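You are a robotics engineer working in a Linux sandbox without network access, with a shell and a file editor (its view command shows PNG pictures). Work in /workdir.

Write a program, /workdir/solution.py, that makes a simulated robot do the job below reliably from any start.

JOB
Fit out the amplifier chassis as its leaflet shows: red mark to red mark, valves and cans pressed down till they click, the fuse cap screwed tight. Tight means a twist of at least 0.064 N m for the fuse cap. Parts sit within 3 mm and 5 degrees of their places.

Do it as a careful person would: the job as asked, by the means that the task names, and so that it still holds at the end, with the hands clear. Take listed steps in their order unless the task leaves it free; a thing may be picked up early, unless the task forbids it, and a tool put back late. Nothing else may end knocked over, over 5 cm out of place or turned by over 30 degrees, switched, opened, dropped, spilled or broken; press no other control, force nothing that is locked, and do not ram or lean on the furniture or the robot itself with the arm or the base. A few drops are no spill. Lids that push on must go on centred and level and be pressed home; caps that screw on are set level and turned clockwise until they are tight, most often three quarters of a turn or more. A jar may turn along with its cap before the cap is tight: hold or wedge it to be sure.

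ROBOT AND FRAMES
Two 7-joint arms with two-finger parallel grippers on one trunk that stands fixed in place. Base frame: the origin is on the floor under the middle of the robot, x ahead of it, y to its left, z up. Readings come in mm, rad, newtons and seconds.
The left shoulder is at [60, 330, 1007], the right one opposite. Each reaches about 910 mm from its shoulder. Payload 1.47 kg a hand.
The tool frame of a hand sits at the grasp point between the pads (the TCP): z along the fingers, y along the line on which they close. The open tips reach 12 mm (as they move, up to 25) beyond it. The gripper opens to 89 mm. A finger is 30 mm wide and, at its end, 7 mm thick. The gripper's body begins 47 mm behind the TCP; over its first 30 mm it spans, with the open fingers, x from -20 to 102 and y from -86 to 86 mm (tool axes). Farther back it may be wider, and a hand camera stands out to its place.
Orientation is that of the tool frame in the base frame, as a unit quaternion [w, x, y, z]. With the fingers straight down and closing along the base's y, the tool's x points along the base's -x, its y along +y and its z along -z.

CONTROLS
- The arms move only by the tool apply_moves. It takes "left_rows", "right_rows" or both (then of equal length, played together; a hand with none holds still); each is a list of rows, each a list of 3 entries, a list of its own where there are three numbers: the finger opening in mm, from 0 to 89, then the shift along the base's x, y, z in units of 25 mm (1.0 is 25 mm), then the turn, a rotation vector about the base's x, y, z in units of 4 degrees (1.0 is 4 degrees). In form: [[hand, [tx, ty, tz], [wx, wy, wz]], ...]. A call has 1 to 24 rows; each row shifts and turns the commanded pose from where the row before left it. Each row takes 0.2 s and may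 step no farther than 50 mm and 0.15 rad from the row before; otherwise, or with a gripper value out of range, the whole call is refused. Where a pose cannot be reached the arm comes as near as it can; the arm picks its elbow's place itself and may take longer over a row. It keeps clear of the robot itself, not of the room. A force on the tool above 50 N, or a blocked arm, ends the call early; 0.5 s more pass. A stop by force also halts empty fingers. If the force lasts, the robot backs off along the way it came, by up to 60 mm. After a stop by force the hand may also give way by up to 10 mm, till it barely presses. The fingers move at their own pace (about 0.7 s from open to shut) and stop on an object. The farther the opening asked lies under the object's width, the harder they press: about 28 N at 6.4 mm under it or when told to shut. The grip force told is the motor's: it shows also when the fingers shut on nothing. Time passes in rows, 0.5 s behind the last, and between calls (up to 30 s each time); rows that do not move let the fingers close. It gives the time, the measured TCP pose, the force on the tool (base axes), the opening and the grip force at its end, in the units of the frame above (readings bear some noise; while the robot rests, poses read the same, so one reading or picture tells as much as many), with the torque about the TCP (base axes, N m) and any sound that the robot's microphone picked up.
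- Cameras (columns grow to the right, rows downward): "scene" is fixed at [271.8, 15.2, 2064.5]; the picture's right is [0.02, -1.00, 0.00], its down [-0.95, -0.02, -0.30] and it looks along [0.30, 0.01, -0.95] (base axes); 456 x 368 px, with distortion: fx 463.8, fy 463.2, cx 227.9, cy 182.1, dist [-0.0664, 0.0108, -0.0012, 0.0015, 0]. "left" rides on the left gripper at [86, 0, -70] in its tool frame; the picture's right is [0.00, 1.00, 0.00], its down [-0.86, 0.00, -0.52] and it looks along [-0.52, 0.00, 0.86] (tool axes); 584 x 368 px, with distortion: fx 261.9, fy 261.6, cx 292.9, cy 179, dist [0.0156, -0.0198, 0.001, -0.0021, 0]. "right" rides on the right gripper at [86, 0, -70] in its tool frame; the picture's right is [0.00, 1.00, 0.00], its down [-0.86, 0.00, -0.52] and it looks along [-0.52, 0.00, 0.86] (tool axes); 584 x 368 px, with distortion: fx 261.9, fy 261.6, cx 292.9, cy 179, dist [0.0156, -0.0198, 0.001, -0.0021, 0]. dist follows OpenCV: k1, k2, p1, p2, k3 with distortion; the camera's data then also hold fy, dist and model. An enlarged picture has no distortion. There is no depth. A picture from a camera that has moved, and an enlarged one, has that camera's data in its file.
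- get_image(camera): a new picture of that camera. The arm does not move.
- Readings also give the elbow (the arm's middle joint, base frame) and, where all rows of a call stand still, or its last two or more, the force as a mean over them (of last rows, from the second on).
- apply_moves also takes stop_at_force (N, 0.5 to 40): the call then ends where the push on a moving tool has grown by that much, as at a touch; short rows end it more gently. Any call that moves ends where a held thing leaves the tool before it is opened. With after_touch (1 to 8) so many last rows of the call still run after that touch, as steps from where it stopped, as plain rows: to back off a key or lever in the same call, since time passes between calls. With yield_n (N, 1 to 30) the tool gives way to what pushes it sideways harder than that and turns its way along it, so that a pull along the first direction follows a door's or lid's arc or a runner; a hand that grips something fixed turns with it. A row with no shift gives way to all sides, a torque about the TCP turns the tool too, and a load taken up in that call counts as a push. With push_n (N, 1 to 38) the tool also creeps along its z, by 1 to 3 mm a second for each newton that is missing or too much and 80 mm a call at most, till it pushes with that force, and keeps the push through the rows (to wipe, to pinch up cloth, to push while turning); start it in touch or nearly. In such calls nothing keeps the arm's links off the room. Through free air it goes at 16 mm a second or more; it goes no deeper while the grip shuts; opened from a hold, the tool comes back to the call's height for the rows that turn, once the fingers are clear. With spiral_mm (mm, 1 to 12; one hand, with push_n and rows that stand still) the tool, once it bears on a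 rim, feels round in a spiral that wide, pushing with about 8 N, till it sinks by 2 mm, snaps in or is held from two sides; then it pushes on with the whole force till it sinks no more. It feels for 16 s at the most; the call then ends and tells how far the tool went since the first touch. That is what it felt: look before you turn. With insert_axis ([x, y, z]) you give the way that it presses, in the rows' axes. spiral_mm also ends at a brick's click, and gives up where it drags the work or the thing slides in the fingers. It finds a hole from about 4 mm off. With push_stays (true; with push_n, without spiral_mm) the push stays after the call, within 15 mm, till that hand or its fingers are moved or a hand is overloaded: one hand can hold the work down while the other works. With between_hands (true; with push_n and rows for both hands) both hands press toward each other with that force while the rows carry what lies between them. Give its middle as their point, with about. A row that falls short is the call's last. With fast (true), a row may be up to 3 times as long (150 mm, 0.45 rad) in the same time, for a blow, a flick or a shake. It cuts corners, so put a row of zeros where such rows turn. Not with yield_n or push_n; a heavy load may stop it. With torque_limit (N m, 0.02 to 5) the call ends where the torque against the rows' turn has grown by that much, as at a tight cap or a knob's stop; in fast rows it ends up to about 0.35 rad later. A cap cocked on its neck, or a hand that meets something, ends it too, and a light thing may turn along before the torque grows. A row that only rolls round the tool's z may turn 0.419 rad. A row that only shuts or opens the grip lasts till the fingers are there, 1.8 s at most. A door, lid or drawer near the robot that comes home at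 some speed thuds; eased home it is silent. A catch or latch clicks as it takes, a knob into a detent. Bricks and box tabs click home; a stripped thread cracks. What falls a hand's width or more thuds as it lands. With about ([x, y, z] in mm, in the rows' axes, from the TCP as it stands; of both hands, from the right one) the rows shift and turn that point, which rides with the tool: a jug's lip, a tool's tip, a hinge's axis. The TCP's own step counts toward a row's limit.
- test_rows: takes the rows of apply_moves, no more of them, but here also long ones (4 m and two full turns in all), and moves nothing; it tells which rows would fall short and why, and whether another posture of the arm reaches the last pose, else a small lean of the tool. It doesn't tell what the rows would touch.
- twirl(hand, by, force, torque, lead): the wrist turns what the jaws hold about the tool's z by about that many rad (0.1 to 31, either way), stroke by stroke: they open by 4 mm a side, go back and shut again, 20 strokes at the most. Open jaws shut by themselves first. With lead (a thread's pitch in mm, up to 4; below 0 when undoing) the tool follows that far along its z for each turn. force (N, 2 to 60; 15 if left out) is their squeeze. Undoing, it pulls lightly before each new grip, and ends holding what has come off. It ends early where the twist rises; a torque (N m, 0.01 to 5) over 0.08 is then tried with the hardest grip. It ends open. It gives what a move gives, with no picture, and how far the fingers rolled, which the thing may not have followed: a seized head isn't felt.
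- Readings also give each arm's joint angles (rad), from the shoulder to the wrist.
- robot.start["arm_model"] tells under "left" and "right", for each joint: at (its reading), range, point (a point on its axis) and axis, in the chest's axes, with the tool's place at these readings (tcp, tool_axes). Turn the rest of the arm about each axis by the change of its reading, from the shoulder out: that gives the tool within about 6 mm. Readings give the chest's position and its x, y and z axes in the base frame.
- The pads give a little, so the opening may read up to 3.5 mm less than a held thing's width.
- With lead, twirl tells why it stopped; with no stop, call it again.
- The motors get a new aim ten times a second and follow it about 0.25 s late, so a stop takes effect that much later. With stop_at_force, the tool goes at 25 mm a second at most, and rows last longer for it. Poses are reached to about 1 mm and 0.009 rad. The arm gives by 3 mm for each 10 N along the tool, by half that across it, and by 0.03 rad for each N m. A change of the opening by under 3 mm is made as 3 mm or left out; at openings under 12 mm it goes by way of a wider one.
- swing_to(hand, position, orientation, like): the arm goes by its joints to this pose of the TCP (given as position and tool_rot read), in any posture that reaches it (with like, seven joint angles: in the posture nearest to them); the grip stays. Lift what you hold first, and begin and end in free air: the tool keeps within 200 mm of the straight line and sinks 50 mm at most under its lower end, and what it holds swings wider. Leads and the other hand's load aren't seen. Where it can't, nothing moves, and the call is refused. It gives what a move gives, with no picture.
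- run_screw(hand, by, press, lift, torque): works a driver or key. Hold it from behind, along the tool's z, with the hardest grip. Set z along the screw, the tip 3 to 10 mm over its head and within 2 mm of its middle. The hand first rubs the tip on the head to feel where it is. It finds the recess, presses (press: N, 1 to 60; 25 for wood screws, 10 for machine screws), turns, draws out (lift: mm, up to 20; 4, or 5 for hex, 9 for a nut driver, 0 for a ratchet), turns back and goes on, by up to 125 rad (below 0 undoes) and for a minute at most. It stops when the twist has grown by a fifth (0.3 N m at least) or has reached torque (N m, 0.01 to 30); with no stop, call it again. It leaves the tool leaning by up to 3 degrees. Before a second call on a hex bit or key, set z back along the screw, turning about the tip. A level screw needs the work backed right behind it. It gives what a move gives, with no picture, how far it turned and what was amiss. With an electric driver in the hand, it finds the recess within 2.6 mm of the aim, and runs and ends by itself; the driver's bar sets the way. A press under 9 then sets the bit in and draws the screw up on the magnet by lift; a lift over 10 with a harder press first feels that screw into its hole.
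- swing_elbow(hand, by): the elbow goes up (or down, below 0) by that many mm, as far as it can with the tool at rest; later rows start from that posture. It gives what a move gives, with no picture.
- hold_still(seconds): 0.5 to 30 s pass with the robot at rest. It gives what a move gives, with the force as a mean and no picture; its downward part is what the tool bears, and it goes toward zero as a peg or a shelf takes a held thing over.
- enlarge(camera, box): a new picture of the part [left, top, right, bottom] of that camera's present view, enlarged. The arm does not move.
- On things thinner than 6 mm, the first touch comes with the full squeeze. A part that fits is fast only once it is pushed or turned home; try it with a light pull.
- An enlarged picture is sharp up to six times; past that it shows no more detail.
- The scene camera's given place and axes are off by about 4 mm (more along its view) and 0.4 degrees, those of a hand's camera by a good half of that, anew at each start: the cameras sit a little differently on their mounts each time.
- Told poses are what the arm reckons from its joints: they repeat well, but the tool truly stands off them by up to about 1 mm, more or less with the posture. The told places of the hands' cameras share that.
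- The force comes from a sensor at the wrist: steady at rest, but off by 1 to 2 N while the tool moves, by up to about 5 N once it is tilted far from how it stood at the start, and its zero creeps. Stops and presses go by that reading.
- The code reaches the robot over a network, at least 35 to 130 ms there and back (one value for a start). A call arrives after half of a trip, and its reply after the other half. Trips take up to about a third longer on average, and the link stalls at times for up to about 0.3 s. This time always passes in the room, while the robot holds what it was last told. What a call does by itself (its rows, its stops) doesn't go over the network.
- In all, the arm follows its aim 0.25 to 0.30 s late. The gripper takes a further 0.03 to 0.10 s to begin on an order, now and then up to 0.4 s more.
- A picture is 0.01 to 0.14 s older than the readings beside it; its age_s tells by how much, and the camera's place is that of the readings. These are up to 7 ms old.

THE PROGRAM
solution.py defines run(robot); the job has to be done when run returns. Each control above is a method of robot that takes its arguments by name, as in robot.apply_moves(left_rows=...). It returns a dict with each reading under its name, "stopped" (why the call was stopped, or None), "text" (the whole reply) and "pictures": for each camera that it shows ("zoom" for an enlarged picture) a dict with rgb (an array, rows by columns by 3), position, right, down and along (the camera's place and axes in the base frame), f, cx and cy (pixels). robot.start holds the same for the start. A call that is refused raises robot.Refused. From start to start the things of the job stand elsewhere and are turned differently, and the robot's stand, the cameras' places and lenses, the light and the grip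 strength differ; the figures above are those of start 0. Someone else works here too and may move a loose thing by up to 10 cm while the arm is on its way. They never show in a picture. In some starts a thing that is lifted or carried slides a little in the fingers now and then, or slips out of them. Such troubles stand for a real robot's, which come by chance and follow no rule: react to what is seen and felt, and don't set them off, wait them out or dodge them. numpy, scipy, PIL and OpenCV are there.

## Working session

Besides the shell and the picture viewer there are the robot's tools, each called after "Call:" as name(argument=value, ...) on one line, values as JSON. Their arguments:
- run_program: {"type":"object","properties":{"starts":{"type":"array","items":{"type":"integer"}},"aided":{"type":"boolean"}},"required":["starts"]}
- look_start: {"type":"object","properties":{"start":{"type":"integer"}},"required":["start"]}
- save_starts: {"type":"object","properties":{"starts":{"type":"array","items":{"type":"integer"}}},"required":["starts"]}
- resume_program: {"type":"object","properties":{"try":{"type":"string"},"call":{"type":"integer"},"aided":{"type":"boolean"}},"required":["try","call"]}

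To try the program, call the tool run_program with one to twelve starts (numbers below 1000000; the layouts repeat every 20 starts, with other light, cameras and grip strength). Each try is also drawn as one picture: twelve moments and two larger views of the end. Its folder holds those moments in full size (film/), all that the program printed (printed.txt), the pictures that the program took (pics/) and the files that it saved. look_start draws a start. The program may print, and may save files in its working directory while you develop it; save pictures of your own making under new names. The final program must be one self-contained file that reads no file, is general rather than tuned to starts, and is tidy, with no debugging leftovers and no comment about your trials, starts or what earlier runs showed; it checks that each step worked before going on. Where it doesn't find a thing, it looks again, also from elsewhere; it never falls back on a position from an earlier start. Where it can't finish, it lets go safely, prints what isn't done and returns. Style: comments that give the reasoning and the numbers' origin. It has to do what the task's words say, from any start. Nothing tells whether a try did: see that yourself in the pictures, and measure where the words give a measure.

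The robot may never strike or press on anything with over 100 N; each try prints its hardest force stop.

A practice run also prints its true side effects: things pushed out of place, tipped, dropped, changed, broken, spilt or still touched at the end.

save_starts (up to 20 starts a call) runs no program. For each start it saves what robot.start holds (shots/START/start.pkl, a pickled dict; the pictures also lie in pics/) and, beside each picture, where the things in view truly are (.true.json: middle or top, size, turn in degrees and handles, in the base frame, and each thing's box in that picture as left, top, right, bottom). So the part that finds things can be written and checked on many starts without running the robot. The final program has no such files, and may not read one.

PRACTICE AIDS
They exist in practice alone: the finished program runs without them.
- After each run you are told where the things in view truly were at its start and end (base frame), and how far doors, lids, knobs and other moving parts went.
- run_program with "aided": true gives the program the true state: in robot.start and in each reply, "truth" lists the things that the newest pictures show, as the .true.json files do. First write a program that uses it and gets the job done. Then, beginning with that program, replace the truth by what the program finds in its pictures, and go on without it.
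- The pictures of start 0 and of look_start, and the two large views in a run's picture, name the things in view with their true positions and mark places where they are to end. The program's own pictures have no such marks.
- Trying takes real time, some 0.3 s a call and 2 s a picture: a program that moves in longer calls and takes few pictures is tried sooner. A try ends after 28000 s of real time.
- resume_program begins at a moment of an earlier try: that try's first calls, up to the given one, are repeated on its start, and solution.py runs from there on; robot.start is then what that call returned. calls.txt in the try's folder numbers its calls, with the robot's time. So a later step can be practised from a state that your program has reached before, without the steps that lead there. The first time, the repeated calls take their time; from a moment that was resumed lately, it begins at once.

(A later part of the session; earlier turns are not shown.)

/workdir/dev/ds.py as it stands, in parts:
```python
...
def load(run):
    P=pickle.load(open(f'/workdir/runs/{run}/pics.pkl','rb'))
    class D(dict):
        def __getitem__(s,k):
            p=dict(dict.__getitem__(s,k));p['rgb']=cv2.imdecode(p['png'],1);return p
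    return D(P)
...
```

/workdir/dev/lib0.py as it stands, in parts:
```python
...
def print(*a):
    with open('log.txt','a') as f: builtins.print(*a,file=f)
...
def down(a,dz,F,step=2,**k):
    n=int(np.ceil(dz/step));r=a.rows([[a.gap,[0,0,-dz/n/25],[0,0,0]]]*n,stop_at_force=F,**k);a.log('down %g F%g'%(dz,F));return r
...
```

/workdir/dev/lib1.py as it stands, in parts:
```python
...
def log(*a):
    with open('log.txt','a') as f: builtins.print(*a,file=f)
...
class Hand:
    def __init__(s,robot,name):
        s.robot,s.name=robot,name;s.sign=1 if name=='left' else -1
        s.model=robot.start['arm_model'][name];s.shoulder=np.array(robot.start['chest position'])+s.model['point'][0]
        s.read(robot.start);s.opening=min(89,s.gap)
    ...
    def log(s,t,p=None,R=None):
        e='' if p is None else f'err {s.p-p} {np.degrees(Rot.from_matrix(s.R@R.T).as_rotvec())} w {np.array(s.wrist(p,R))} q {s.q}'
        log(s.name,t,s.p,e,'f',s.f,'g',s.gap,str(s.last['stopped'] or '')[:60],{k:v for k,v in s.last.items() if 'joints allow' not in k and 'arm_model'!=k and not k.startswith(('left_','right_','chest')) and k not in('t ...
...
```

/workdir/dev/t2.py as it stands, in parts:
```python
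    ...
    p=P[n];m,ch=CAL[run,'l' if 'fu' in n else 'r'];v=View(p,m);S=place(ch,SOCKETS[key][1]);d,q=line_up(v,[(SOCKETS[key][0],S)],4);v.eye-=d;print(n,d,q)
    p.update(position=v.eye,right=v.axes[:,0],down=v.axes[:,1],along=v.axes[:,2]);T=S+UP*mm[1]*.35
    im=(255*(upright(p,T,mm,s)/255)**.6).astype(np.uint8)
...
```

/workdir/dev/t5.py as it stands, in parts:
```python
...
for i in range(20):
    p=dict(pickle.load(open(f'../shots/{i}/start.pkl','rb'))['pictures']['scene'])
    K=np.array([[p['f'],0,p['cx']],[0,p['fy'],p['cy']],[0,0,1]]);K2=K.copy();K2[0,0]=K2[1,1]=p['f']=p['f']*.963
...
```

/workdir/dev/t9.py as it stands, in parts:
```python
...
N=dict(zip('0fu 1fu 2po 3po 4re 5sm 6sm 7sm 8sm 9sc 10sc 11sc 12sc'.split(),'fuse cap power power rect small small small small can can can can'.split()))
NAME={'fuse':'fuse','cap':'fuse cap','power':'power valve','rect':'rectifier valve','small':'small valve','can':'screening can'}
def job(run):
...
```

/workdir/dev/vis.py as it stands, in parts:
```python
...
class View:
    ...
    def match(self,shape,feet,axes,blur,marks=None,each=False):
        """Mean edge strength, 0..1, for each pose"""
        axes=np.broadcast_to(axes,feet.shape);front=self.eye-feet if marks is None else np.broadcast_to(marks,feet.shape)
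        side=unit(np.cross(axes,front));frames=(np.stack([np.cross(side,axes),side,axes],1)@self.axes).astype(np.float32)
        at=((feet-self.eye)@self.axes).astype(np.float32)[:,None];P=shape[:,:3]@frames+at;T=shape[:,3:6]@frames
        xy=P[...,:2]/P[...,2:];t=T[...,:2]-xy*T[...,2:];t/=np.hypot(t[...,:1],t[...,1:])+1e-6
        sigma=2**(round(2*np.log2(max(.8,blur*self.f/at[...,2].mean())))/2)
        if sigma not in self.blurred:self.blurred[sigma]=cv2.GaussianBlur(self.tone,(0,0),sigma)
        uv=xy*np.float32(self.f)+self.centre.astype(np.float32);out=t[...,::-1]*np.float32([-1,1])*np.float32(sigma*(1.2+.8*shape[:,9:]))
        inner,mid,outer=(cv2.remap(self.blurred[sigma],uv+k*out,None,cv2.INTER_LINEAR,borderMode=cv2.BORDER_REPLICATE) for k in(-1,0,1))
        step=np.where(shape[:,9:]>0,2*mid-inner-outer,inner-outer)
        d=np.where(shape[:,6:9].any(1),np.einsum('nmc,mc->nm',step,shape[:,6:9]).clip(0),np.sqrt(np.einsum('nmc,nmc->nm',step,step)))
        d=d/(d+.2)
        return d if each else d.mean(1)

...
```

```bash
cd /workdir; ls runs/017_start9; grep -h -E "^(FUSE|CAP|TW)" runs/017_start*/log.txt | cut -c1-150 | paste - - - | cut -c1-170; grep -h "twirl" runs/017_start9/log.txt | cut -c1-400; grep -l -i "twirl" dev/e*.py; grep -h -i -A1 "twirl" runs/00*/printed.txt runs/01[0-3]*/printed.txt 2>/dev/null | cut -c1-330 | head -30
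```

```text
calls.txt
film
film.png
log.txt
pics
pics.pkl
printed.txt
solution.py
FUSE -14.0	CAP 852.5	TW [623.2 -97.  849.8] 12.27 the twist at the wrist rose to the torque asked for None
FUSE -1.8999999999999773	CAP 851.0	TW [623.3 -97.  847.7] 12.27 the twist at the wrist rose to the torque asked for None
FUSE -13.899999999999977	CAP 850.5	TW [623.4 -96.6 847.5] 12.252 the twist at the wrist rose to the torque asked for None
FUSE -13.799999999999955	CAP 855.3	TW [622.6 -95.7 852.4] 14.486 the twist at the wrist rose to the torque asked for None
FUSE -2.7999999999999545	CAP 851.6	TW [623.  -96.2 847.4] 12.287 the twist at the wrist rose to the torque asked for None
FUSE -14.299999999999955	CAP 856.5	TW [622.9 -96.2 852.5] 14.504 the twist at the wrist rose to the torque asked for None
FUSE -14.299999999999955	CAP 851.7	TW [623.2 -95.8 848.7] 12.27 the twist at the wrist rose to the torque asked for None
FUSE -13.799999999999955	CAP 851.0	TW [623.1 -96.6 846.6] 12.27 the twist at the wrist rose to the torque asked for None
FUSE -13.200000000000045	CAP 851.8	TW [622.8 -96.1 848. ] 12.27 the twist at the wrist rose to the torque asked for None
FUSE -14.399999999999977	CAP 851.5	TW [623.2 -96.1 848.5] 12.27 the twist at the wrist rose to the torque asked for None
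FUSE -15.299999999999955	CAP 854.9	TW [623.3 -96.4 851.4] 14.469 the twist at the wrist rose to the torque asked for None
FUSE -14.700000000000045	CAP 851.1	TW [622.4 -96.6 848.2] 12.27 the twist at the wrist rose to the torque asked for None
right twirl [622.4 -96.6 848.2]  f [ 0.29  0.31 -0.5 ] g 34.7 the twist at the wrist rose to the torque asked for {'clock': 150.5, 'fingers rolled': 12.27, 'strokes': 7}
dev/e4.py
dev/e5.py
dev/e7.py
dev/e8.py
right twirl [622.8 -96.5 852. ]  f [-0.5  0.4 -0.3] m [-0.06 -0.07  0.  ] g 34.7 q [ 0.71  0.62 -0.41  1.57  0.28  1.    2.8 ] None {'clock': 79.2, 'fingers rolled': 12.008, 'strokes': 5}
clock: 79.2
--
right twirl [622.7 -96.6 851.3]  f [-0.45  0.17 -0.45] m [-0.04 -0.06  0.  ] g 34.7 the twist at the wrist rose to the torque asked for {'clock': 103.3, 'fingers rolled': 2.409, 'strokes': 3}
TRUTH {'name': 'fuse cap', 'centre': [623.0, -96.0, 827.0], 'yaw': 124.0, 'tilt': 0, 'foot_top_z': [814.0, 840.0]}
--
right twirl [622.8 -96.6 848.3]  f [-0.26  0.18 -0.13] m [ 0.02 -0.02 -0.02] g 34.6 the twist at the wrist rose to the torque asked for {'clock': 98.1, 'fingers rolled': 12.287, 'strokes': 7}
TW [622.8 -96.6 848.3] 12.287 the twist at the wrist rose to the torque asked for None
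```

```bash
cd /workdir; cat runs/*/log.txt runs/*/printed.txt 2>/dev/null | grep -o -E " g [0-9.]+ (q \[[^]]*\] )?[a-zA-Z][^{]*" | sed -E 's/ g [0-9.]+ (q \[[^]]*\] )?//; s/[0-9.]+/N/g' | sort | uniq -c | sort -rn | head -12; cat runs/*/log.txt | grep -o "'heard': '[^']*'" | sort | uniq -c; head -5 runs/017_start9/calls.txt | cut -c1-200; python3 -c "import scipy,cv2,sys;print(scipy.__version__,cv2.__version__,sys.version)"
```

```text
    141 None 
    140 stopped in row N (left hand): the force on the tool changed  
     86 stopped in row N (right hand): the force on the tool change 
     21 the twist at the wrist rose to the torque asked for 
     21 stopped in row N (right hand): the force on the tool changed 
      7 stopped in row N (left hand): the force on the tool changed by as much as was asked; the commanded pose now lies on the row's line, as far along as the tool got 
      2 stopped in row N (right hand): the held thing left the tool; 
      2 stopped in row N (right hand): the force on the tool changed by as much as was asked; the commanded pose now lies on the row's line, as far along as the tool got 
      2 stopped in row N (left hand): the held thing left the tool;  
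    206 'heard': 'snap'
1 0.1 s enlarge
2 0.1 s enlarge
3 0.2 s enlarge
4 0.3 s enlarge
5 0.4 s enlarge
1.16.1 4.12.0 3.13.15 (main, Aug  5 2026, 12:25:43) [GCC 15.3.0]
```

```bash
cd /workdir; cat > dev/sol.py <<'E'
"""Fit out the valve amplifier chassis in the order of its leaflet.

The scene camera finds the chassis and the loose parts, and each hand calibrates its own camera on
the sockets. Then, part by part, one hand carries the part to just above its socket while the other
hand's camera looks on from two sides. Part and socket are measured in the same pictures, so neither
the errors of cameras and arms nor a slip in the fingers enter the alignment. The part is pressed or
screwed home, released and looked at once more.

Lengths are in mm and forces in N. Azimuths and leans are in degrees, rotation vectors in rad.
"""
from collections import Counter
from dataclasses import dataclass, replace
from itertools import product

import cv2
import numpy as np
from scipy.optimize import least_squares
from scipy.spatial.transform import Rotation


class Trouble(Exception):
    """A step cannot be finished; the text says why."""


class PartLost(Trouble):
    """The part is not where it was seen, or no longer in the fingers."""


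class ChassisLost(Trouble):
    """A socket is not where it was seen."""


# ---------------------------------------------------------------------------------------- geometry

UP = np.array([0.0, 0.0, 1.0])


def unit(v):
    return v / np.linalg.norm(v, axis=-1, keepdims=True)


def heading(degrees):
    """Level unit vectors of these azimuths."""
    angle = np.radians(degrees)
    return np.stack([np.cos(angle), np.sin(angle), 0 * angle], -1)


def azimuth(v):
    return np.degrees(np.arctan2(v[1], v[0]))


def wrap(degrees):
    return (degrees + 180) % 360 - 180


def turn(rotation_vector):
    return Rotation.from_rotvec(rotation_vector).as_matrix()


def angle_between(first, second):
    """Degrees by which two orientations differ."""
    return np.degrees(Rotation.from_matrix(first @ second.T).magnitude())


def frame(axis, front):
    """Rows x, y, z of the frame with z along axis and x toward front."""
    side = unit(np.cross(axis, front))
    return np.stack([np.cross(side, axis), side, axis], -2)


def posture(side, lean=0, toward=None):
    """Tool orientation: fingers down, camera at azimuth side, fingers leaning toward an azimuth."""
    about = np.cross(heading(side if toward is None else toward), UP)
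    return turn(np.radians(lean) * about) @ frame(-UP, heading(side)).T


def on_chassis(chassis, local):
    """Base-frame place of chassis-frame points. A chassis is (x, y, z of the deck's middle, yaw)."""
    front = heading(chassis[..., 3])
    local = np.asarray(local, float)
    return (chassis[..., :3] + local[..., :1] * front + local[..., 1:2] * np.cross(UP, front)
            + local[..., 2:] * UP)


def column(foot, radius, height):
    """Points on the skin of an upright cylinder, at most 10 mm apart."""
    levels = np.linspace(0, height, int(height // 10) + 2)[:, None, None]
    return (foot + radius * heading(np.arange(0, 360, 30)) + levels * UP).reshape(-1, 3)


def block(*spans):
    """Points that fill a box, at most 12 mm apart."""
    return np.array(list(product(*(np.linspace(a, b, int((b - a) // 12) + 2) for a, b in spans))))


# ---------------------------------------------------------------------------------------- outlines
# All things here are round, so each is known by the edges that a camera sees of it. An outline has
# one row per edge point: its place (x toward the camera, z along the axis), the edge's direction,
# the expected step of log R, G, B from outside to inside, and whether it is a thin line instead.

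ANY = (0, 0, 0)
LIGHT, DARK = (.58, .58, .58), (-.58, -.58, -.58)
RED = (1.2, -1.2, 0)
WARM, COOL = (.9, 0, -.9), (-.9, 0, .9)


def edge(points, directions, contrast, line):
    return np.column_stack([points, directions, np.tile([*contrast, line], (len(points), 1))])


def rim(radius, z, contrast=ANY, span=75, middle=0, line=False):
    """An arc round the axis, reaching span degrees to each side of middle."""
    angles = middle + np.linspace(-span, span, max(4, round(span / 7.5)), endpoint=span < 180)
    return edge(radius * heading(angles) + z * UP, heading(angles + 90), contrast, line)


def flanks(radius, low, high, contrast=ANY, line=False):
    """The two sides of a cylinder."""
    count = int(np.clip((high - low) / 2.5, 3, 10))
    side = np.repeat([1, -1], count)[:, None]
    z = np.tile(np.linspace(low, high, count + 2)[1:-1], 2)[:, None]
    return edge(side * [0, radius, 0] + z * UP, side * UP, contrast, line)


def outline(*edges):
    return np.vstack(edges).astype(np.float32)


def stripe(radius, low=0.6, high=16.2, half_width=1.4):
    """The red mark on a valve; here x points to the mark, not to the camera."""
    y = np.tile([-.6, 0, .6], 2) * half_width
    ends = edge(np.column_stack([0 * y, y, np.repeat([low, high], 3)]),
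                np.repeat([[0, 1, 0], [0, -1, 0]], 3, axis=0), RED, False)
    border = outline(flanks(half_width, low, high, RED), ends)
    border[:, 0] = radius
    return border


def cork_ring(radius, height):
    """The ring that a valve waits in, with z = 0 at its top."""
    return outline(rim(radius, -height, WARM, 90),
                   rim(radius, 0, WARM, 22, 90), rim(radius, 0, WARM, 22, -90))


# ----------------------------------------------------------------------------------- the amplifier
# The sizes are those of the kit's parts, measured on enlarged pictures.

@dataclass(frozen=True, eq=False)
class Kind:
    """A kind of part. Heights count from its foot: the shoulder over the pins, else its lower end."""
    name: str
    radius: float
    height: float
    grip: float                 # height of the TCP; leaves the foot in sight under the fingertips
    body: np.ndarray            # outline of the part itself
    waiting: np.ndarray         # outline by which it is told on the mat
    least: float                # score of that outline from which it counts as seen
    rest: float = 0             # the foot's height over the mat while it waits
    pins: float = 0             # length under the foot
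    seat: float = 0             # the foot's height over the socket's top when it is home
    covers: float = 0           # height over the socket of what it has to pass over
    leans: tuple = (20, 26, 14)  # leaning fingers add reach and lift the camera over tall valves
    stripe: np.ndarray = None


# Power valves and rectifier look alike from above; a look from the side tells them apart.
OCTAL = outline(cork_ring(18, 15), rim(15.5, 0, DARK, 60), rim(12.8, 24.1, LIGHT, 60))
POWER = Kind(
    'power valve', radius=16, height=92, grip=67, rest=15, pins=11, stripe=stripe(16.3),
    body=outline(rim(16, 0), flanks(16, 0, 18), rim(16, 18), rim(13.2, 24.1, LIGHT, 110),
                 flanks(15.6, 20, 70, line=True)[::2]),
    waiting=OCTAL, least=.27)
RECTIFIER = Kind(
    'rectifier valve', radius=15, height=70, grip=52, rest=15, pins=11, stripe=stripe(15.3),
    body=outline(rim(15, 0), flanks(15, 0, 18), rim(15, 18), rim(12.4, 24.1, LIGHT, 110),
                 rim(12.5, 51.5, LIGHT, 60, line=True), flanks(14.6, 20, 55, line=True)[::2]),
    waiting=OCTAL, least=.27)
SMALL = Kind(
    'small valve', radius=10.5, height=49, grip=42, rest=10, pins=7, stripe=stripe(10.8),
    body=outline(rim(9.8, .3), rim(8.7, 6, LIGHT, 100, line=True),
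                 rim(8.7, 30.3, LIGHT, 75, line=True), flanks(10.3, 1, 34, line=True)),
    waiting=outline(cork_ring(13, 10), rim(10.2, 0, COOL, 60), rim(8.7, 30.3, LIGHT, 45, line=True)),
    least=.25)
CAN = Kind(
    'screening can', radius=13.4, height=53, grip=46, seat=.5, covers=SMALL.height,
    body=outline(rim(13.4, 0), flanks(13.4, 0, 53), flanks(13.4, 0, 15), rim(13.4, 53, ANY, 180)[::2]),
    waiting=outline(rim(13.4, 53, LIGHT, 180), rim(5.9, 53, DARK, 180)), least=.48)
FUSE = Kind(
    'fuse', radius=3, height=32, grip=43, seat=-20, leans=(0,),
    body=outline(rim(3, .3), flanks(3, .3, 6.5), rim(3, 6.5, LIGHT, 45, line=True),
                 flanks(3, 6.2, 24.5, LIGHT), flanks(3, 25, 32), rim(2.5, 32, ANY, 180)[::2]),
    waiting=outline(rim(9, 0, WARM, 90), rim(9, 12, WARM, 90, 180), rim(3.2, 12, COOL, 90)), least=.3)
CAP = Kind(
    'fuse cap', radius=11.25, height=26, grip=33, seat=-8, leans=(0,),
    body=outline(rim(11.25, 0, DARK), flanks(11.25, 0, 14), rim(11.25, 26, ANY, 180)),
    waiting=outline(rim(11.25, 0, DARK, 90), rim(11.25, 26, DARK, 90, 180),
                    flanks(11.25, 0, 26, DARK)[::2]), least=.45)


@dataclass(frozen=True, eq=False)
class Socket:
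    name: str
    top: tuple                  # middle of its top in the chassis frame
    radius: float
    outline: np.ndarray


def valve_socket(name, top, radius, bore, colour):
    hole = rim(bore, 0, DARK if colour is LIGHT else ANY, 180)
    return Socket(name, top, radius, outline(
        rim(radius, 0, ANY, 60), rim(radius, 0, colour, 90, 180), hole,
        flanks(radius, -top[2], 0, colour), rim(radius, -top[2], colour)))


# The chassis frame has x from the row of cream sockets toward the black ones. All red marks of the
# sockets point the other way, to the chassis' front.
CREAM = [valve_socket(f'cream socket {n + 1}', (-50, y, 9), 13.8, 7, LIGHT)
         for n, y in enumerate((135, 80, 25, -30))]
BLACK = [valve_socket(f'black socket {n + 1}', (40, y, 14), 17.4, 10.8, DARK)
         for n, y in enumerate((34, -34))]
BROWN = valve_socket('brown socket', (-40, -136, 14), 17.4, 10.8, RED)
HOLDER = Socket('fuse holder', (-55, -82, 24), 9.9, outline(
    rim(6, 0, ANY, 180), rim(3.9, 0, DARK, 180), flanks(6, -8, 0), rim(9.9, -8),
    flanks(9.9, -24, -8, DARK), rim(9.9, -24, DARK)))
SOCKETS = [*CREAM, *BLACK, BROWN, HOLDER]

MAT = -50                       # height of the mat in the chassis frame
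CHASSIS_POINTS = np.vstack([
    block((-85, 85), (-165, 165), (MAT, 0)),
    block((5, 76), (79, 162), (0, 61)), block((5, 76), (-162, -79), (0, 61))])  # the transformers

# The leaflet's order. Like parts start at the socket farthest from where they wait.
STEPS = [(FUSE, HOLDER), (CAP, HOLDER), *((POWER, socket) for socket in BLACK[::-1]),
         (RECTIFIER, BROWN), *((SMALL, socket) for socket in CREAM[::-1]),
         *((CAN, socket) for socket in CREAM)]


# ------------------------------------------------------------------------------------------ seeing

class View:
    """An enlarged (so undistorted) picture, with its camera's place and axes."""

    def __init__(self, picture):
        self.told_eye = np.array(picture['position'], float)
        self.told_axes = np.column_stack([picture[key] for key in ('right', 'down', 'along')])
        self.eye, self.axes = self.told_eye, self.told_axes
        self.f, self.centre = picture['f'], np.array([picture['cx'], picture['cy']])
        # Steps of the logarithm do not depend on brightness or colour cast; 12 tames dark grain.
        self.tone = np.log(np.asarray(picture['rgb'], np.float32) + 12)
        self.blurred = {}

    def correct(self, mount):
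        """Apply the camera's mounting error: a shift and a rotation vector in its own axes."""
        self.eye = self.told_eye + self.told_axes @ mount[:3]
        self.axes = self.told_axes @ turn(mount[3:])
        return self

    def pixels(self, points):
        local = (points - self.eye) @ self.axes
        return local[..., :2] / local[..., 2:] * self.f + self.centre

    def shows(self, point, margin):
        pixel = self.pixels(point)
        return np.all((pixel > margin) & (pixel < np.array(self.tone.shape[1::-1]) - margin))

    def redness(self, points):
        pixels = self.pixels(points)[None].astype(np.float32)
        tone = cv2.remap(self.tone, pixels, None, cv2.INTER_LINEAR)[0]
        return np.median(tone[:, 0] - tone[:, 1])

    def match(self, shape, feet, blur, axes=UP, fronts=None):
        """Score 0..1 of an outline at each of many poses, with the picture blurred by blur mm."""
        frames = frame(np.broadcast_to(axes, feet.shape), self.eye - feet if fronts is None else fronts)
        frames = (frames @ self.axes).astype(np.float32)
        origins = ((feet - self.eye) @ self.axes).astype(np.float32)[:, None]
        points, directions = shape[:, :3] @ frames + origins, shape[:, 3:6] @ frames
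        flat = points[..., :2] / points[..., 2:]
        along = directions[..., :2] - flat * directions[..., 2:]
        along /= np.hypot(along[..., :1], along[..., 1:]) + 1e-6

        # Blurs come in half octaves, so that few of them have to be computed.
        sigma = 2 ** (round(2 * np.log2(max(.8, blur * self.f / origins[..., 2].mean()))) / 2)
        if sigma not in self.blurred:
            self.blurred[sigma] = cv2.GaussianBlur(self.tone, (0, 0), sigma)
        contrast, line = shape[:, 6:9], shape[:, 9:]
        pixels = flat * np.float32(self.f) + self.centre.astype(np.float32)
        outward = along[..., ::-1] * np.float32([-sigma, sigma]) * (1.2 + .8 * line)
        inner, middle, outer = (
            cv2.remap(self.blurred[sigma], pixels + k * outward, None, cv2.INTER_LINEAR,
                      borderMode=cv2.BORDER_REPLICATE) for k in (-1, 0, 1))
        step = np.where(line > 0, 2 * middle - inner - outer, inner - outer)
        strength = np.where(contrast.any(1), np.einsum('nmc,mc->nm', step, contrast).clip(0),
                            np.sqrt(np.einsum('nmc,nmc->nm', step, step)))
        # Saturating lets many faint edges outvote a few glints.
        return (strength / (strength + .2)).mean(1)


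RANDOM = np.random.default_rng(0)


def search(score, spread, coarse, fine=.2, first=1500, rounds=12):
    """Maximise score(offsets, blur) by differential evolution while the blur shrinks."""
    spread = np.array(spread, float)
    offsets = RANDOM.normal(size=(first, len(spread))) * spread
    offsets[0] = 0
    for k in range(rounds):
        scores = score(offsets, max(fine, coarse * .72 ** k))
        best = offsets[np.argsort(-scores)[:max(12, 60 - 6 * k)]]
        a, b, c = best[RANDOM.integers(len(best), size=(3, 60 * len(spread)))]
        jitter = RANDOM.normal(size=a.shape) * spread * .1 * .65 ** k
        offsets = np.vstack([best, a + .6 * (b - c) + jitter])
    return best[0], scores.max()


def line_up(view, things, reach, plane=None):
    """The shift of up to about reach that fits upright things (outline, place) best, and its score.

    The shift lies in the plane of two given axes, else in that of the picture.
    """
    plane = view.axes.T[:2] if plane is None else plane

    def score(offsets, blur):
        return np.mean([view.match(shape, at + offsets @ plane, blur) for shape, at in things], 0)

    offset, quality = search(score, [reach / 2] * 2, max(.5, reach / 8),
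                             first=int(np.clip(20 * reach ** 2, 100, 2000)), rounds=10)
    return offset @ plane, quality


def locate(view, shape, foot, reach):
    """Where a thing stands on the level of foot, and its score."""
    shift, quality = line_up(view, [(shape, foot)], reach, np.eye(3)[:2])
    return foot + shift, quality


def chassis_score(view, poses, blur):
    return np.mean([view.match(s.outline, on_chassis(poses, s.top), blur) for s in SOCKETS], 0)


def spot_chassis(view):
    """A rough chassis pose from a wide view from above, or None.

    Any two light rings with dark middles may be the outer cream sockets. Their known distance gives
    the depth, and all eight sockets then vote.
    """
    benches = 500, 1050         # plausible heights; rules out the small chassis on the leaflet
    radius = 10.4 * view.f / (view.eye[2] - np.mean(benches))  # midway between bore and rim
    grey = cv2.GaussianBlur(view.tone.mean(2), (0, 0), radius / 5)
    around = [cv2.warpAffine(grey, np.c_[np.eye(2), radius * heading(angle)[:2]], None,
                             borderMode=cv2.BORDER_REPLICATE) for angle in range(0, 360, 45)]
    ring = np.sort(around, 0)[1] - grey
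    rows, columns = np.nonzero(ring == cv2.dilate(ring, np.ones((7, 7))))
    pixels = np.c_[columns, rows][np.argsort(-ring[rows, columns])[:40]]
    rays = np.c_[(pixels - view.centre) / view.f, np.ones(len(pixels))] @ view.axes.T
    rays /= -rays[:, 2:]

    poses = []
    for first, last in product(rays, rays):
        depth = (CREAM[0].top[1] - CREAM[-1].top[1]) / (np.linalg.norm(first - last) + 1e-9)
        if benches[0] < view.eye[2] - depth < benches[1]:
            yaw = azimuth(first - last) - 90
            deck = on_chassis(np.r_[view.eye + depth * first, yaw], np.negative(CREAM[0].top))
            poses.append(np.r_[deck, yaw])
    return poses[chassis_score(view, np.array(poses), 2.5).argmax()] if poses else None


def refine_chassis(view, chassis):
    """The chassis pose and its score; the rough pose is least sure along the line of sight."""
    basis = np.eye(4)
    basis[:3, :3] = frame(unit(chassis[:3] - view.eye), view.axes[:, 0])
    offset, quality = search(lambda x, blur: chassis_score(view, chassis + x @ basis, blur),
                             [2, 2, 15, 1], coarse=2, first=1000)
    return chassis + offset @ basis, quality


def calibrate(views, chassis):
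    """A hand camera's mounting error and the chassis pose, from the sockets in views from all round."""
    mount = np.zeros(6)
    # The first pass has to bridge the scene camera's error: 4 mm and 0.4 degrees over a metre.
    for reach, socket_reach in (22, 2.5), (3, 1.2):
        marks = []
        for index, view in enumerate(views):
            view.correct(mount)
            sockets = [s for s in SOCKETS if view.shows(on_chassis(chassis, s.top), 25)]
            things = [(s.outline, on_chassis(chassis, s.top)) for s in sockets]
            common = line_up(view, things, reach)[0] if things else 0
            for socket, (shape, at) in zip(sockets, things):
                shift, quality = line_up(view, [(shape, at + common)], socket_reach)
                if quality > .4:
                    marks.append((index, socket.top, view.pixels(at + common + shift)))
        if len(marks) < 3 * len(views):
            raise ChassisLost('a hand camera sees too few of the sockets')

        def misfit(x):
            """In standard deviations: of a mark, of the mounting, and of each pose of the arm."""
            slack = x[10:].reshape(-1, 3)
            errors = [(views[i].correct(x[:6]).pixels(on_chassis(x[6:10], top) + slack[i]) - pixel)
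                      * np.linalg.norm(views[i].eye - chassis[:3]) / views[i].f
                      for i, top, pixel in marks]
            return np.r_[np.ravel(errors) / .15, x[:3] / 3, x[3:6] / .005, x[10:] / .5]

        start = np.r_[mount, chassis, np.zeros(3 * len(views))]
        solution = least_squares(misfit, start, loss='soft_l1', x_scale='jac').x
        mount, chassis = solution[:6], solution[6:10]
    return mount, chassis


def fit_pose(views, kind, foot, axes, spread, pivot=0):
    """A part's foot, its frame (x to the mark, z up its axis) and the score, near an expected pose.

    spread has six columns, the likely deviations: shifts, and rotations about the point that lies
    pivot above the foot.
    """
    def poses(x):
        change = x @ spread
        turned = axes @ turn(change[:, 3:]).transpose(0, 2, 1)
        return foot + change[:, :3] + pivot * (axes[2] - turned[:, 2]), turned

    def score(x, blur):
        feet, turned = poses(x)
        total = np.mean([v.match(kind.body, feet, blur, turned[:, 2]) for v in views], 0)
        if kind.stripe is not None:
            marks = [v.match(kind.stripe, feet, blur, turned[:, 2], turned[:, 0]) for v in views]
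            total = .65 * total + .35 * np.mean(marks, 0)
        return total - .002 * (x ** 2).sum(1)

    best, quality = search(score, np.ones(len(spread)), 1.0, .22, first=4000, rounds=14)
    feet, turned = poses(best[None])
    return feet[0], turned[0], quality


def deviations(axes, shifts, turns):
    """A spread for fit_pose: shifts (mm) along and turns (degrees) about the rows of axes."""
    sizes = np.r_[shifts, np.radians(turns)]
    return (np.kron(np.eye(2), axes) * sizes[:, None])[sizes > 0]


# ----------------------------------------------------------------------------------------- the robot

def enlarge(robot, name, eye, axes, point, size):
    """A View of camera name that spans about size mm round point, or as much as the camera sees."""
    camera = robot.start['pictures'][name]
    extent = np.array(camera['rgb'].shape[1::-1])
    local = (point - eye) @ axes
    half = extent / 2 * min(1, size * camera['f'] / abs(local[2]) / extent[1])
    middle = local[:2] / local[2] * camera['f'] + [camera['cx'], camera['cy']]
    middle = np.clip(middle, half, extent - half)
    reply = robot.enlarge(camera=name, box=np.r_[middle - half, middle + half].tolist())
    return View(reply['pictures']['zoom'])


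def clearance(points, tcp, orientations, opening):
    """Least distance of the points from the gripper, for each of many orientations."""
    finger = opening / 2
    # Boxes in the tool frame, mirrored in y: fingers from the tip up, knuckles, camera, palm.
    boxes = [((-15, 0, 8), (15, finger + 10, 25)), ((-15, 0, -5), (15, finger + 14, 8)),
             ((-15, 0, -20), (15, finger + 24, -5)), ((-15, 0, -37), (15, finger + 34, -20)),
             ((-20, 0, -95), (20, finger + 44, -35)), ((20, 0, -100), (102, 45, -47)),
             ((-38, 0, -250), (38, 52, -77))]
    near = points[np.linalg.norm(points - tcp, axis=1) < 160] - tcp
    local = near @ orientations
    local[..., 1] = abs(local[..., 1])
    gaps = [np.linalg.norm(local - np.clip(local, low, high), axis=-1) for low, high in boxes]
    return np.min(gaps, axis=(0, 2), initial=99)


class Hand:
    """An arm with its gripper and camera. p and R are the TCP's place and axes as last read."""

    # Stiffness of the joints in N m/rad, from how far the tool gives under a measured push.
    STIFFNESS = np.array([1410, 1410, 940, 940, 940, 750, 750])

    def __init__(self, robot, name):
        self.robot, self.name = robot, name
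        self.sign = 1 if name == 'left' else -1
        self.model = robot.start['arm_model'][name]
        self.shoulder = np.add(robot.start['chest position'], self.model['point'][0])
        self.holding = None     # the kind of part in the fingers
        self.clicked = False
        self.read(robot.start)
        self.opening = min(89, self.gap)
        camera = View(robot.start['pictures'][name])
        self.eye, self.eye_axes = (camera.eye - self.p) @ self.R, self.R.T @ camera.axes
        self.mount = np.zeros(6)
        self.chassis = None     # as this arm reckons it

    def read(self, reply):
        self.p = np.array(reply[f'{self.name}_position'])
        self.R = Rotation.from_quat(np.roll(reply[f'{self.name}_tool_rot'], -1)).as_matrix()
        self.joints = reply[f'{self.name}_joint angles']
        self.gap = reply[f'{self.name}_finger_gap']
        self.clicked |= any(sound in str(reply.get('heard')) for sound in ('snap', 'click'))
        if self.holding and self.gap < self.holding.radius:
            name, self.holding, self.opening = self.holding.name, None, 50
            raise PartLost(f'the {name} has left the fingers')
        return reply['stopped']

    def wrist(self, p, R):
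        """The reach to spare at a pose, and the wrist's roll from the middle of its range.

        From the arm model: the sixth joint lies 247 mm behind the TCP and 76 mm beside the tool's
        axis, and the stretched arm measures 649 mm from the shoulder to there.
        """
        arm = p - 247 * R[:, 2] - self.shoulder
        outward = unit(arm - R[:, 2] * (arm @ R[:, 2]))
        return 649 - np.linalg.norm(arm - 76 * outward), azimuth(outward @ R)

    def reaches(self, p, R):
        """Neither stretched, nor folded up, nor at the 175 degree end of the roll."""
        spare, roll = self.wrist(p, R)
        return 6 < spare < 480 and abs(roll) < 165

    def play(self, steps, **options):
        """Play (shift, rotation vector) steps; tells why they were stopped, if they were."""
        rows = [[self.opening, (shift / 25).tolist(), (np.degrees(rotation) / 4).tolist()]
                for shift, rotation in steps]
        for first in range(0, len(rows), 24):
            call = {f'{self.name}_rows': rows[first:first + 24], **options}
            stopped = self.read(self.robot.apply_moves(**call))
            if stopped:
                return stopped
        return None

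    def grip(self, opening):
        self.opening = float(opening)
        self.play([np.zeros((2, 3))])

    def glide(self, p, R, step, **options):
        """One straight move. The roll goes the way that keeps the wrist within its range."""
        tilt = Rotation.align_vectors([R[:, 2]], [self.R[:, 2]])[0].as_rotvec()
        roll = azimuth(R[:, 0] @ turn(tilt) @ self.R)
        roll += 360 * round((self.wrist(self.p, self.R)[1] - self.wrist(p, R)[1] - roll) / 360)
        roll = np.radians(roll)
        count = int(max(np.linalg.norm(p - self.p) / step, np.linalg.norm([*tilt, roll]) / .135)) + 1
        way = [turn(tilt * t) @ self.R @ turn(UP * roll * t) for t in np.linspace(0, 1, count + 1)]
        return self.play([((p - self.p) / count, Rotation.from_matrix(b @ a.T).as_rotvec())
                          for a, b in zip(way, way[1:])], **options)

    def move(self, p, R=None, step=40, within=3):
        """Go straight through free air, and again for what friction in the joints leaves over."""
        R = self.R if R is None else R
        for _ in range(3):
            stopped = self.glide(p, R, step)
            if stopped and 'held thing' not in stopped:
                raise Trouble(f'the {self.name} arm was {stopped}')
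            if np.linalg.norm(self.p - p) < within:
                return
        if np.linalg.norm(self.p - p) > 5:
            raise Trouble(f'the {self.name} arm does not get to {p.round()}')

    def move_to_height(self, z, **options):
        self.move(np.r_[self.p[:2], z], **options)

    def lower(self, z, force, step=5):
        """Go straight down to z, or to a touch of that force; tells whether it touched."""
        return bool(self.glide(np.r_[self.p[:2], z], self.R, step, stop_at_force=force))

    def swing(self, p, R):
        """Transfer the empty hand by its joints, which also sets the elbow back over the arm."""
        if np.linalg.norm(self.p - p) < 3 and angle_between(self.R, R) < 1:
            return
        outward = azimuth(p - 247 * R[:, 2] - self.shoulder)
        like = [-self.sign * np.radians(outward), .3, 0, 1.8, 0, 1,
                self.sign * np.radians(self.wrist(p, R)[1])]
        try:
            stopped = self.read(self.robot.swing_to(
                hand=self.name, position=p.tolist(), like=np.array(like).tolist(),
                orientation=np.roll(Rotation.from_matrix(R).as_quat(), 1).tolist()))
        except self.robot.Refused:
            stopped = None
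        if stopped:
            raise Trouble(f'the {self.name} arm was {stopped}')
        if np.linalg.norm(self.p - p) > 5:
            self.move(p, R)

    def park(self):
        """High and near the shoulder: clear of the work and out of the scene camera's way."""
        self.swing(self.shoulder + [290, 70 * self.sign, 0], posture(0, 10))

    def give(self, force):
        """The shift and rotation vector by which the tool yields to a force on it."""
        axes, origin, joints = np.eye(3), np.zeros(3), []
        for at, point, axis, angle in zip(*(self.model[key] for key in ('at', 'point', 'axis')),
                                          self.joints):
            point, axis = np.array(point), unit(np.array(axis))
            joints.append((axes @ point + origin, axes @ axis))
            rotation = turn(axis * (angle - at))
            axes, origin = axes @ rotation, origin + axes @ (point - rotation @ point)
        tcp = axes @ self.model['tcp'] + origin
        jacobian = np.array([[*np.cross(axis, tcp - point) / 1000, *axis] for point, axis in joints])
        bend = (jacobian[:, :3] @ force / self.STIFFNESS) @ jacobian
        # The wrist itself adds 0.365 mm/N along the tool and 0.09 mm/N across it.
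        along = self.R[:, 2] * (self.R[:, 2] @ force)
        return np.r_[1000 * bend[:3] + .365 * along + .09 * (force - along), bend[3:]]

    def press(self, home):
        """Press down in rising steps until a click; home is the TCP's height with the part seated.

        The arm bends sideways as well as up, so each step aims off by what the force will bend it.
        """
        def aim_at(offset):
            change = (offset - aim).reshape(2, 3)
            count = int(np.linalg.norm(change[0]) / 3) + 1
            self.play([change / count] * count + [0 * change] * 2)
            aim[:] = offset

        start, aim = self.p[2], np.zeros(6)
        for force in 8, 15, 21, 26, 30:  # push fits need up to 30 N
            if self.clicked:
                break
            depth = max(self.p[2] - 3, home - 1) - start
            aim_at(np.r_[depth * UP, 0, 0, 0] - self.give(force * UP))
        aim_at(np.r_[(self.p[2] - start) * UP, 0, 0, 0])

    def twirl(self, **options):
        stopped = self.read(self.robot.twirl(hand=self.name, force=20, **options))
        self.opening = self.gap
        return stopped or ''

    def zoom(self, point, size):
        view = enlarge(self.robot, self.name, self.p + self.R @ self.eye, self.R @ self.eye_axes,
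                       point, size)
        return view.correct(self.mount)

    def viewpoint(self, point, back, distance=285, rise=145):
        """The pose whose camera sees point from azimuth back, past the fingers, wrist upright."""
        R = posture(back + 45 * self.sign, 18, back + 180)
        return point + distance * heading(back) + rise * UP - R @ self.eye, R

    def watching_sides(self, point):
        """Two azimuths 28 degrees apart on this arm's own side, clear of the other arm."""
        return azimuth(self.shoulder - point) + self.sign * np.array([25, -3])

    def look(self, point, back, size):
        """A view of point from above all parts, or None if the arm cannot get there."""
        pose = self.viewpoint(point, back, distance=185, rise=230)
        if not self.reaches(*pose):
            return None
        self.swing(*pose)
        return self.zoom(point, size)


# ------------------------------------------------------------------------------------------ the job

TRAVEL = 162    # TCP over the deck in transfers: the fingertips pass 30 mm over a fitted power valve
HOVER = 7       # gap under a part while it is measured; room for a slip along the fingers


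@dataclass(eq=False)
class Part:
    kind: Kind
    foot: np.ndarray
    mark: float = 0             # azimuth of a valve's red stripe


@dataclass(eq=False)
class Task:
    """How one part gets into one socket."""
    part: Part
    socket: Socket
    hand: Hand
    watcher: Hand
    grip: float
    opening: float
    pick: np.ndarray            # the tool's orientation at the part
    spin: float                 # by how much the part is turned on the way
    foot: np.ndarray = None     # the held part's foot and frame in the tool frame
    axes: np.ndarray = None
    sight: np.ndarray = None    # what moves the watcher's present view into the hand's reckoning

    @property
    def kind(self):
        return self.part.kind

    @property
    def top(self):
        return on_chassis(self.hand.chassis, self.socket.top)

    @property
    def hover(self):
        return self.top + UP * (self.kind.covers + self.kind.pins + HOVER)

    def pose(self, foot, mark):
        """The tool's pose that holds the part upright at foot with its mark at that azimuth."""
        R = frame(UP, heading(mark)).T @ self.axes
        return foot - R @ self.foot, R

    def tcp_height(self, foot_over_socket):
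        return self.top[2] + foot_over_socket - (self.hand.R @ self.foot)[2]


class Fitter:
    def __init__(self, robot):
        self.robot = robot
        self.hands = Hand(robot, 'left'), Hand(robot, 'right')
        self.scene = View(robot.start['pictures']['scene'])
        self.scene_chassis = None   # the chassis as the scene camera reckons it
        self.chassis = None
        self.steps = list(STEPS)    # still to do
        self.loose = []             # the parts on the mat
        self.taken = []             # the fitted parts, with the places where they waited
        self.task = None

    def work(self):
        """Do the steps; whatever has moved or slipped is looked for again, a few times a step."""
        mishaps, stock_known = 0, False
        while self.steps:
            try:
                if self.chassis is None:
                    self.find_chassis()
                if not stock_known:
                    self.take_stock()
                    stock_known = True
                self.fit(*self.steps[0])
                self.steps.pop(0)
                mishaps = 0
            except (PartLost, ChassisLost) as mishap:
                mishaps, stock_known = mishaps + 1, False
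                if mishaps > 4:
                    raise
                print(f'Looking again: {mishap}.')
                self.clear_hands()
                if isinstance(mishap, ChassisLost):
                    self.chassis = None

    # ---- finding things

    def scene_zoom(self, point, size):
        return enlarge(self.robot, 'scene', self.scene.eye, self.scene.axes, point, size)

    def sight_chassis(self, zoom, ahead):
        """The chassis pose by one camera, given as its zoom function, or None."""
        chassis = spot_chassis(zoom(ahead, np.inf))
        if chassis is None:
            return None
        chassis, quality = refine_chassis(zoom(chassis[:3], 400), chassis)
        return chassis if quality > .55 else None  # clutter scores under 0.5, the chassis over 0.7

    def find_chassis(self):
        self.park()
        chassis = self.scene_chassis = self.sight_chassis(self.scene_zoom, self.scene.eye - 1000 * UP)
        for hand in self.hands:
            if chassis is None:
                # With this lean the hand's camera looks straight down.
                hand.swing(hand.shoulder + [560, -200 * hand.sign, 130], posture(0, 31))
                chassis = self.sight_chassis(hand.zoom, hand.p - 300 * UP)
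                hand.park()
        if chassis is None:
            raise ChassisLost('the chassis is not to be seen')

        middle = on_chassis(chassis, (-20, 0, 12))
        for hand in self.hands:
            views = []
            for back in hand.watching_sides(middle):
                hand.swing(*hand.viewpoint(middle, back))
                views.append(hand.zoom(middle, 260))
            # Views with the wrist rolled far apart tell the camera's error from the chassis' place.
            for side, lean in (-85, 5), (-25, 20), (45, 5):
                hand.swing(on_chassis(chassis, (-55, 0, 142)), posture(side * hand.sign, lean))
                views.append(hand.zoom(middle, 400))
            hand.park()
            hand.mount, hand.chassis = calibrate(views, chassis)
        self.chassis = np.mean([hand.chassis for hand in self.hands], 0)

    def look_by_scene(self, point):
        """A scene view, moved so that it agrees with the hands about the chassis."""
        if self.scene_chassis is None:
            return None
        view = self.scene_zoom(point, 340)
        rotation = turn(UP * np.radians(self.chassis[3] - self.scene_chassis[3]))
        view.eye = self.chassis[:3] + rotation @ (view.eye - self.scene_chassis[:3])
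        view.axes = rotation @ view.axes
        return view

    def look_by_hand(self, point):
        hand, other = self.hands_for(point)
        other.park()
        return hand.look(point, azimuth(hand.shoulder - point), 300)

    def hands_for(self, point):
        """The nearer hand, then the other."""
        return sorted(self.hands, key=lambda hand: np.linalg.norm(hand.shoulder - point))

    def take_stock(self):
        """Find the parts that are still needed: by the scene camera, failing that by the hands'."""
        needed = Counter(kind for kind, _ in self.steps)
        finds = []
        for look in self.look_by_scene, self.look_by_hand:
            self.park()
            finds += self.survey(look, {POWER if kind is RECTIFIER else kind for kind in needed})
            self.loose = []
            room = needed.copy()
            room[POWER] += room.pop(RECTIFIER, 0)
            for _, part in sorted(finds, key=lambda find: -find[0]):
                # Two parts cannot stand within 18 mm: the better outline has the place.
                if room[part.kind] and all(np.linalg.norm((part.foot - other.foot)[:2]) > 18
                                           for other in self.loose):
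                    room[part.kind] -= 1
                    self.loose.append(replace(part))
            self.loose = [part for part in sorted(self.loose, key=lambda part: part.foot[1])
                          if part.kind.stripe is None or self.inspect(part)]
            if not needed - Counter(part.kind for part in self.loose):
                break
        self.park()

    def survey(self, look, kinds):
        """(Relative score, part) for all that looks like these kinds on and round the mat."""
        pitch, count = 2.5, 80      # cells of 200 mm, one picture each
        grid = (np.indices((count, count, 1)).transpose(1, 2, 3, 0)[:, :, 0] - [39.5, 39.5, 0]) * pitch
        fixed = self.fixed_points()
        finds = []
        for y, x in product(range(-400, 401, 200), (-80, 120)):
            middle = on_chassis(self.chassis, (x, y, MAT))
            view = look(middle)
            for kind in kinds if view else ():
                spots = on_chassis(self.chassis, grid + (x, y, MAT + kind.rest))
                scores = view.match(kind.waiting, spots.reshape(-1, 3), 1.3).reshape(count, count)
                peaks = (scores == cv2.dilate(scores, np.ones((7, 7)))) & (scores > .7 * kind.least)
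                for spot in spots[peaks]:
                    foot, quality = locate(view, kind.waiting, spot, 2)
                    # Neither what is seen on the chassis nor an emptied ring is a loose part.
                    sight = unit(foot + UP * kind.waiting[:, 2].mean() - view.eye)
                    hidden = np.linalg.norm(np.cross(fixed - view.eye, sight), axis=1).min() < 8
                    emptied = kind.rest and any(np.linalg.norm(foot - part.foot) < 12
                                                for part in self.taken)
                    if quality > kind.least and view.shows(foot, 10) and not (hidden or emptied):
                        finds.append((quality / kind.least, Part(kind, foot)))
        return finds

    def inspect(self, part):
        """Walk round a valve until its red stripe is in view; tells whether it was."""
        hand, other = self.hands_for(part.foot)
        other.park()
        foot = part.foot + UP * (hand.chassis[2] - self.chassis[2])
        for offset in 0, 45, -45, 90, -90, 135, -135, 180:
            view = hand.look(foot + 15 * UP, azimuth(hand.shoulder - foot) + offset, 130)
            if view is None:
                continue
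            seen, quality = locate(view, part.kind.waiting, foot, 8)
            if quality < part.kind.least:
                continue
            # Beyond 55 degrees from head-on the stripe is too narrow to be read.
            sides = azimuth(view.eye - seen) + np.linspace(-55, 55, 221)
            kind = part.kind
            if kind.waiting is OCTAL:
                # The rectifier's brown base is redder than its cork ring, a black base less red.
                base = view.redness(seen + 15.5 * heading(sides) + 9 * UP)
                kind = RECTIFIER if base > view.redness(seen + 18 * heading(sides) - 6 * UP) else POWER
            scores = view.match(kind.stripe, np.tile(seen, (len(sides), 1)), .5, UP, heading(sides))
            if scores.max() > max(.42, scores[0], scores[-1]):
                part.kind, part.foot, part.mark = kind, seen, sides[scores.argmax()]
                return True
        return False

    # ---- planning

    def fixed_points(self, without=None):
        """Points on the chassis and on all that stands on it, but for one socket and its parts."""
        points = [CHASSIS_POINTS]
        points += [column(np.multiply(socket.top, (1, 1, 0)), socket.radius, socket.top[2])
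                   for socket in SOCKETS if socket is not without]
        points += [column(socket.top + UP * kind.seat, kind.radius, kind.height)
                   for kind, socket in STEPS[:len(self.taken)] if socket is not without]
        return on_chassis(self.chassis, np.vstack(points))

    def obstacles(self, part, socket=None):
        """Points on everything but this part and socket."""
        others = [column(other.foot, other.kind.radius, other.kind.height)
                  for other in self.loose if other is not part]
        # The largest cork ring stands for those left behind.
        rings = [column(other.foot - UP * other.kind.rest, 18, 15) for other in self.taken
                 if other.kind not in (CAN, CAP)]
        return np.vstack([self.fixed_points(socket), *others, *rings])

    def rate(self, hand, points, tcp, orientations, opening):
        """Worth of each orientation at tcp: clearance counts up to 8 mm, spare reach up to 25 mm."""
        high = np.r_[tcp[:2], self.chassis[2] + TRAVEL]
        room = clearance(points, tcp, orientations, opening)
        spare = [hand.wrist(high, R)[0] for R in orientations]
        possible = [hand.reaches(high, R) and hand.reaches(tcp, R) for R in orientations]
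        return np.where((room > 1.5) & possible, 2 * np.minimum(room, 8) + .2 * np.minimum(spare, 25),
                        -np.inf)

    def plans(self, part, socket, hand, watcher):
        """(Worth, task) for each lean and style of grip, with the best roll of the wrist."""
        kind, top = part.kind, on_chassis(self.chassis, socket.top)
        at_part, at_socket = self.obstacles(part), self.obstacles(part, socket)
        # The watcher has to see between the fingers, with the hand's camera on the far side.
        offsets = np.arange(-40, 41, 4)
        place_sides = watcher.watching_sides(top).mean() + 180 + offsets
        if kind.stripe is None:
            pick_sides = azimuth(part.foot - hand.shoulder) + np.arange(-150, 151, 6)
        else:
            pick_sides = place_sides - (self.chassis[3] + 180 - part.mark)
        # In a tight spot the fingers open less wide and take less of the part's length.
        length = kind.height - (kind.grip - 24)
        styles = (16, 0), (10, 0), (16, .2), (10, .2), (10, .4)
        for (style, (spare, forgone)), lean in product(enumerate(styles), kind.leans):
            grip, opening = kind.grip + forgone * length, 2 * kind.radius + spare
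            picks, places = (np.array([posture(side, lean) for side in sides])
                             for sides in (pick_sides, place_sides))
            pick = self.rate(hand, at_part, part.foot + UP * grip, picks, opening)
            place = self.rate(hand, at_socket, top + UP * (max(kind.seat, -8) + grip), places, opening)
            spins = wrap(place_sides - pick_sides[:, None])
            worth = pick[:, None] + place - .05 * abs(offsets) - .01 * abs(spins)
            if kind.stripe is not None:
                worth[~np.eye(len(worth), dtype=bool)] = -np.inf
            i, j = np.unravel_index(worth.argmax(), worth.shape)
            if np.isfinite(worth[i, j]):
                yield (worth[i, j] - 2 * style - .1 * abs(lean - kind.leans[0]),
                       Task(part, socket, hand, watcher, grip, opening, picks[i], spins[i, j]))

    def choose(self, kind, socket):
        """The best way to bring any part of this kind, by the hand nearer to it if possible."""
        parts = [part for part in self.loose if part.kind is kind]
        if not parts:
            raise PartLost(f'no upright {kind.name} is to be seen')
        for order in 1, -1:
            plans = [plan for part in parts
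                     for plan in self.plans(part, socket, *self.hands_for(part.foot)[::order])]
            if plans:
                return max(plans, key=lambda plan: plan[0])[1]
        raise PartLost(f'no hand can get at a {kind.name}')

    # ---- fitting one part

    def fit(self, kind, socket):
        task = self.choose(kind, socket)
        if self.task is None or self.task.hand is not task.hand:
            self.park()
        self.task = task
        task.watcher.swing(*self.watching_poses(task)[0])
        self.pick(task)
        self.carry(task, task.hover, task.part.mark + task.spin)
        for _ in range(3):
            self.align(task)
            if self.insert(task):
                released = task.hand.p, task.hand.R
                self.release(task)
                if self.is_home(task):
                    self.loose.remove(task.part)
                    self.taken.append(task.part)
                    return
                task.hand.move(*released)
                self.close(task)
            print(f'The {kind.name} is not home; taking it out again.')
            if kind is CAP:
                task.hand.twirl(by=-25, lead=-1.25)
                self.close(task)
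            task.hand.move_to_height(task.tcp_height(kind.covers + kind.pins + HOVER), step=5)
        raise Trouble(f'the {kind.name} does not go home in the {socket.name}')

    def sight_part(self, task, size, reach):
        """Bring the part's place up to date with the hand's own camera."""
        part, hand = task.part, task.hand
        foot = np.r_[part.foot[:2], hand.chassis[2] + MAT + part.kind.rest]
        seen, quality = locate(hand.zoom(foot + 20 * UP, size), part.kind.waiting, foot, reach)
        if quality < part.kind.least or np.linalg.norm(seen - foot) > reach:
            raise PartLost(f'the {part.kind.name} is no longer where it was')
        part.foot = seen
        return seen + UP * task.grip

    def pick(self, task):
        hand, part = task.hand, task.part
        hand.swing(np.r_[part.foot[:2], self.chassis[2] + TRAVEL], task.pick)
        hand.opening = task.opening
        hand.move(part.foot + UP * (task.grip + 70), task.pick)
        grasp = self.sight_part(task, size=110, reach=7)
        hand.move(grasp + 70 * UP, task.pick)
        if hand.lower(grasp[2], force=5, step=20):
            raise PartLost(f'something is in the way of the fingers at the {part.kind.name}')
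        # It may have been moved while the hand came down.
        grasp = self.sight_part(task, size=80, reach=5)
        if np.linalg.norm(grasp - hand.p) > .8:
            hand.move(grasp, task.pick, within=.8)
        self.close(task)
        # The jaws have centred the part along y.
        task.foot = (part.foot - hand.p) @ hand.R * [1, 0, 1]
        task.axes = frame(UP, heading(part.mark)) @ hand.R

    def close(self, task):
        hand = task.hand
        hand.grip(0)
        # The pads give, so the gap may read up to 3.5 mm under the width.
        if not -4 < hand.gap - 2 * task.kind.radius < 2:
            hand.grip(task.opening)
            raise PartLost(f'the fingers did not close on a {task.kind.name}')
        hand.holding = task.kind

    def carry(self, task, foot, mark):
        """Lift the part, take it over all that lies on the way, and hold it at foot."""
        hand = task.hand
        p, R = task.pose(foot, mark)
        points = self.obstacles(task.part)
        way = np.linspace(hand.p[:2], p[:2], 40)
        below = np.linalg.norm(points[:, None, :2] - way, axis=2).min(1) < 45
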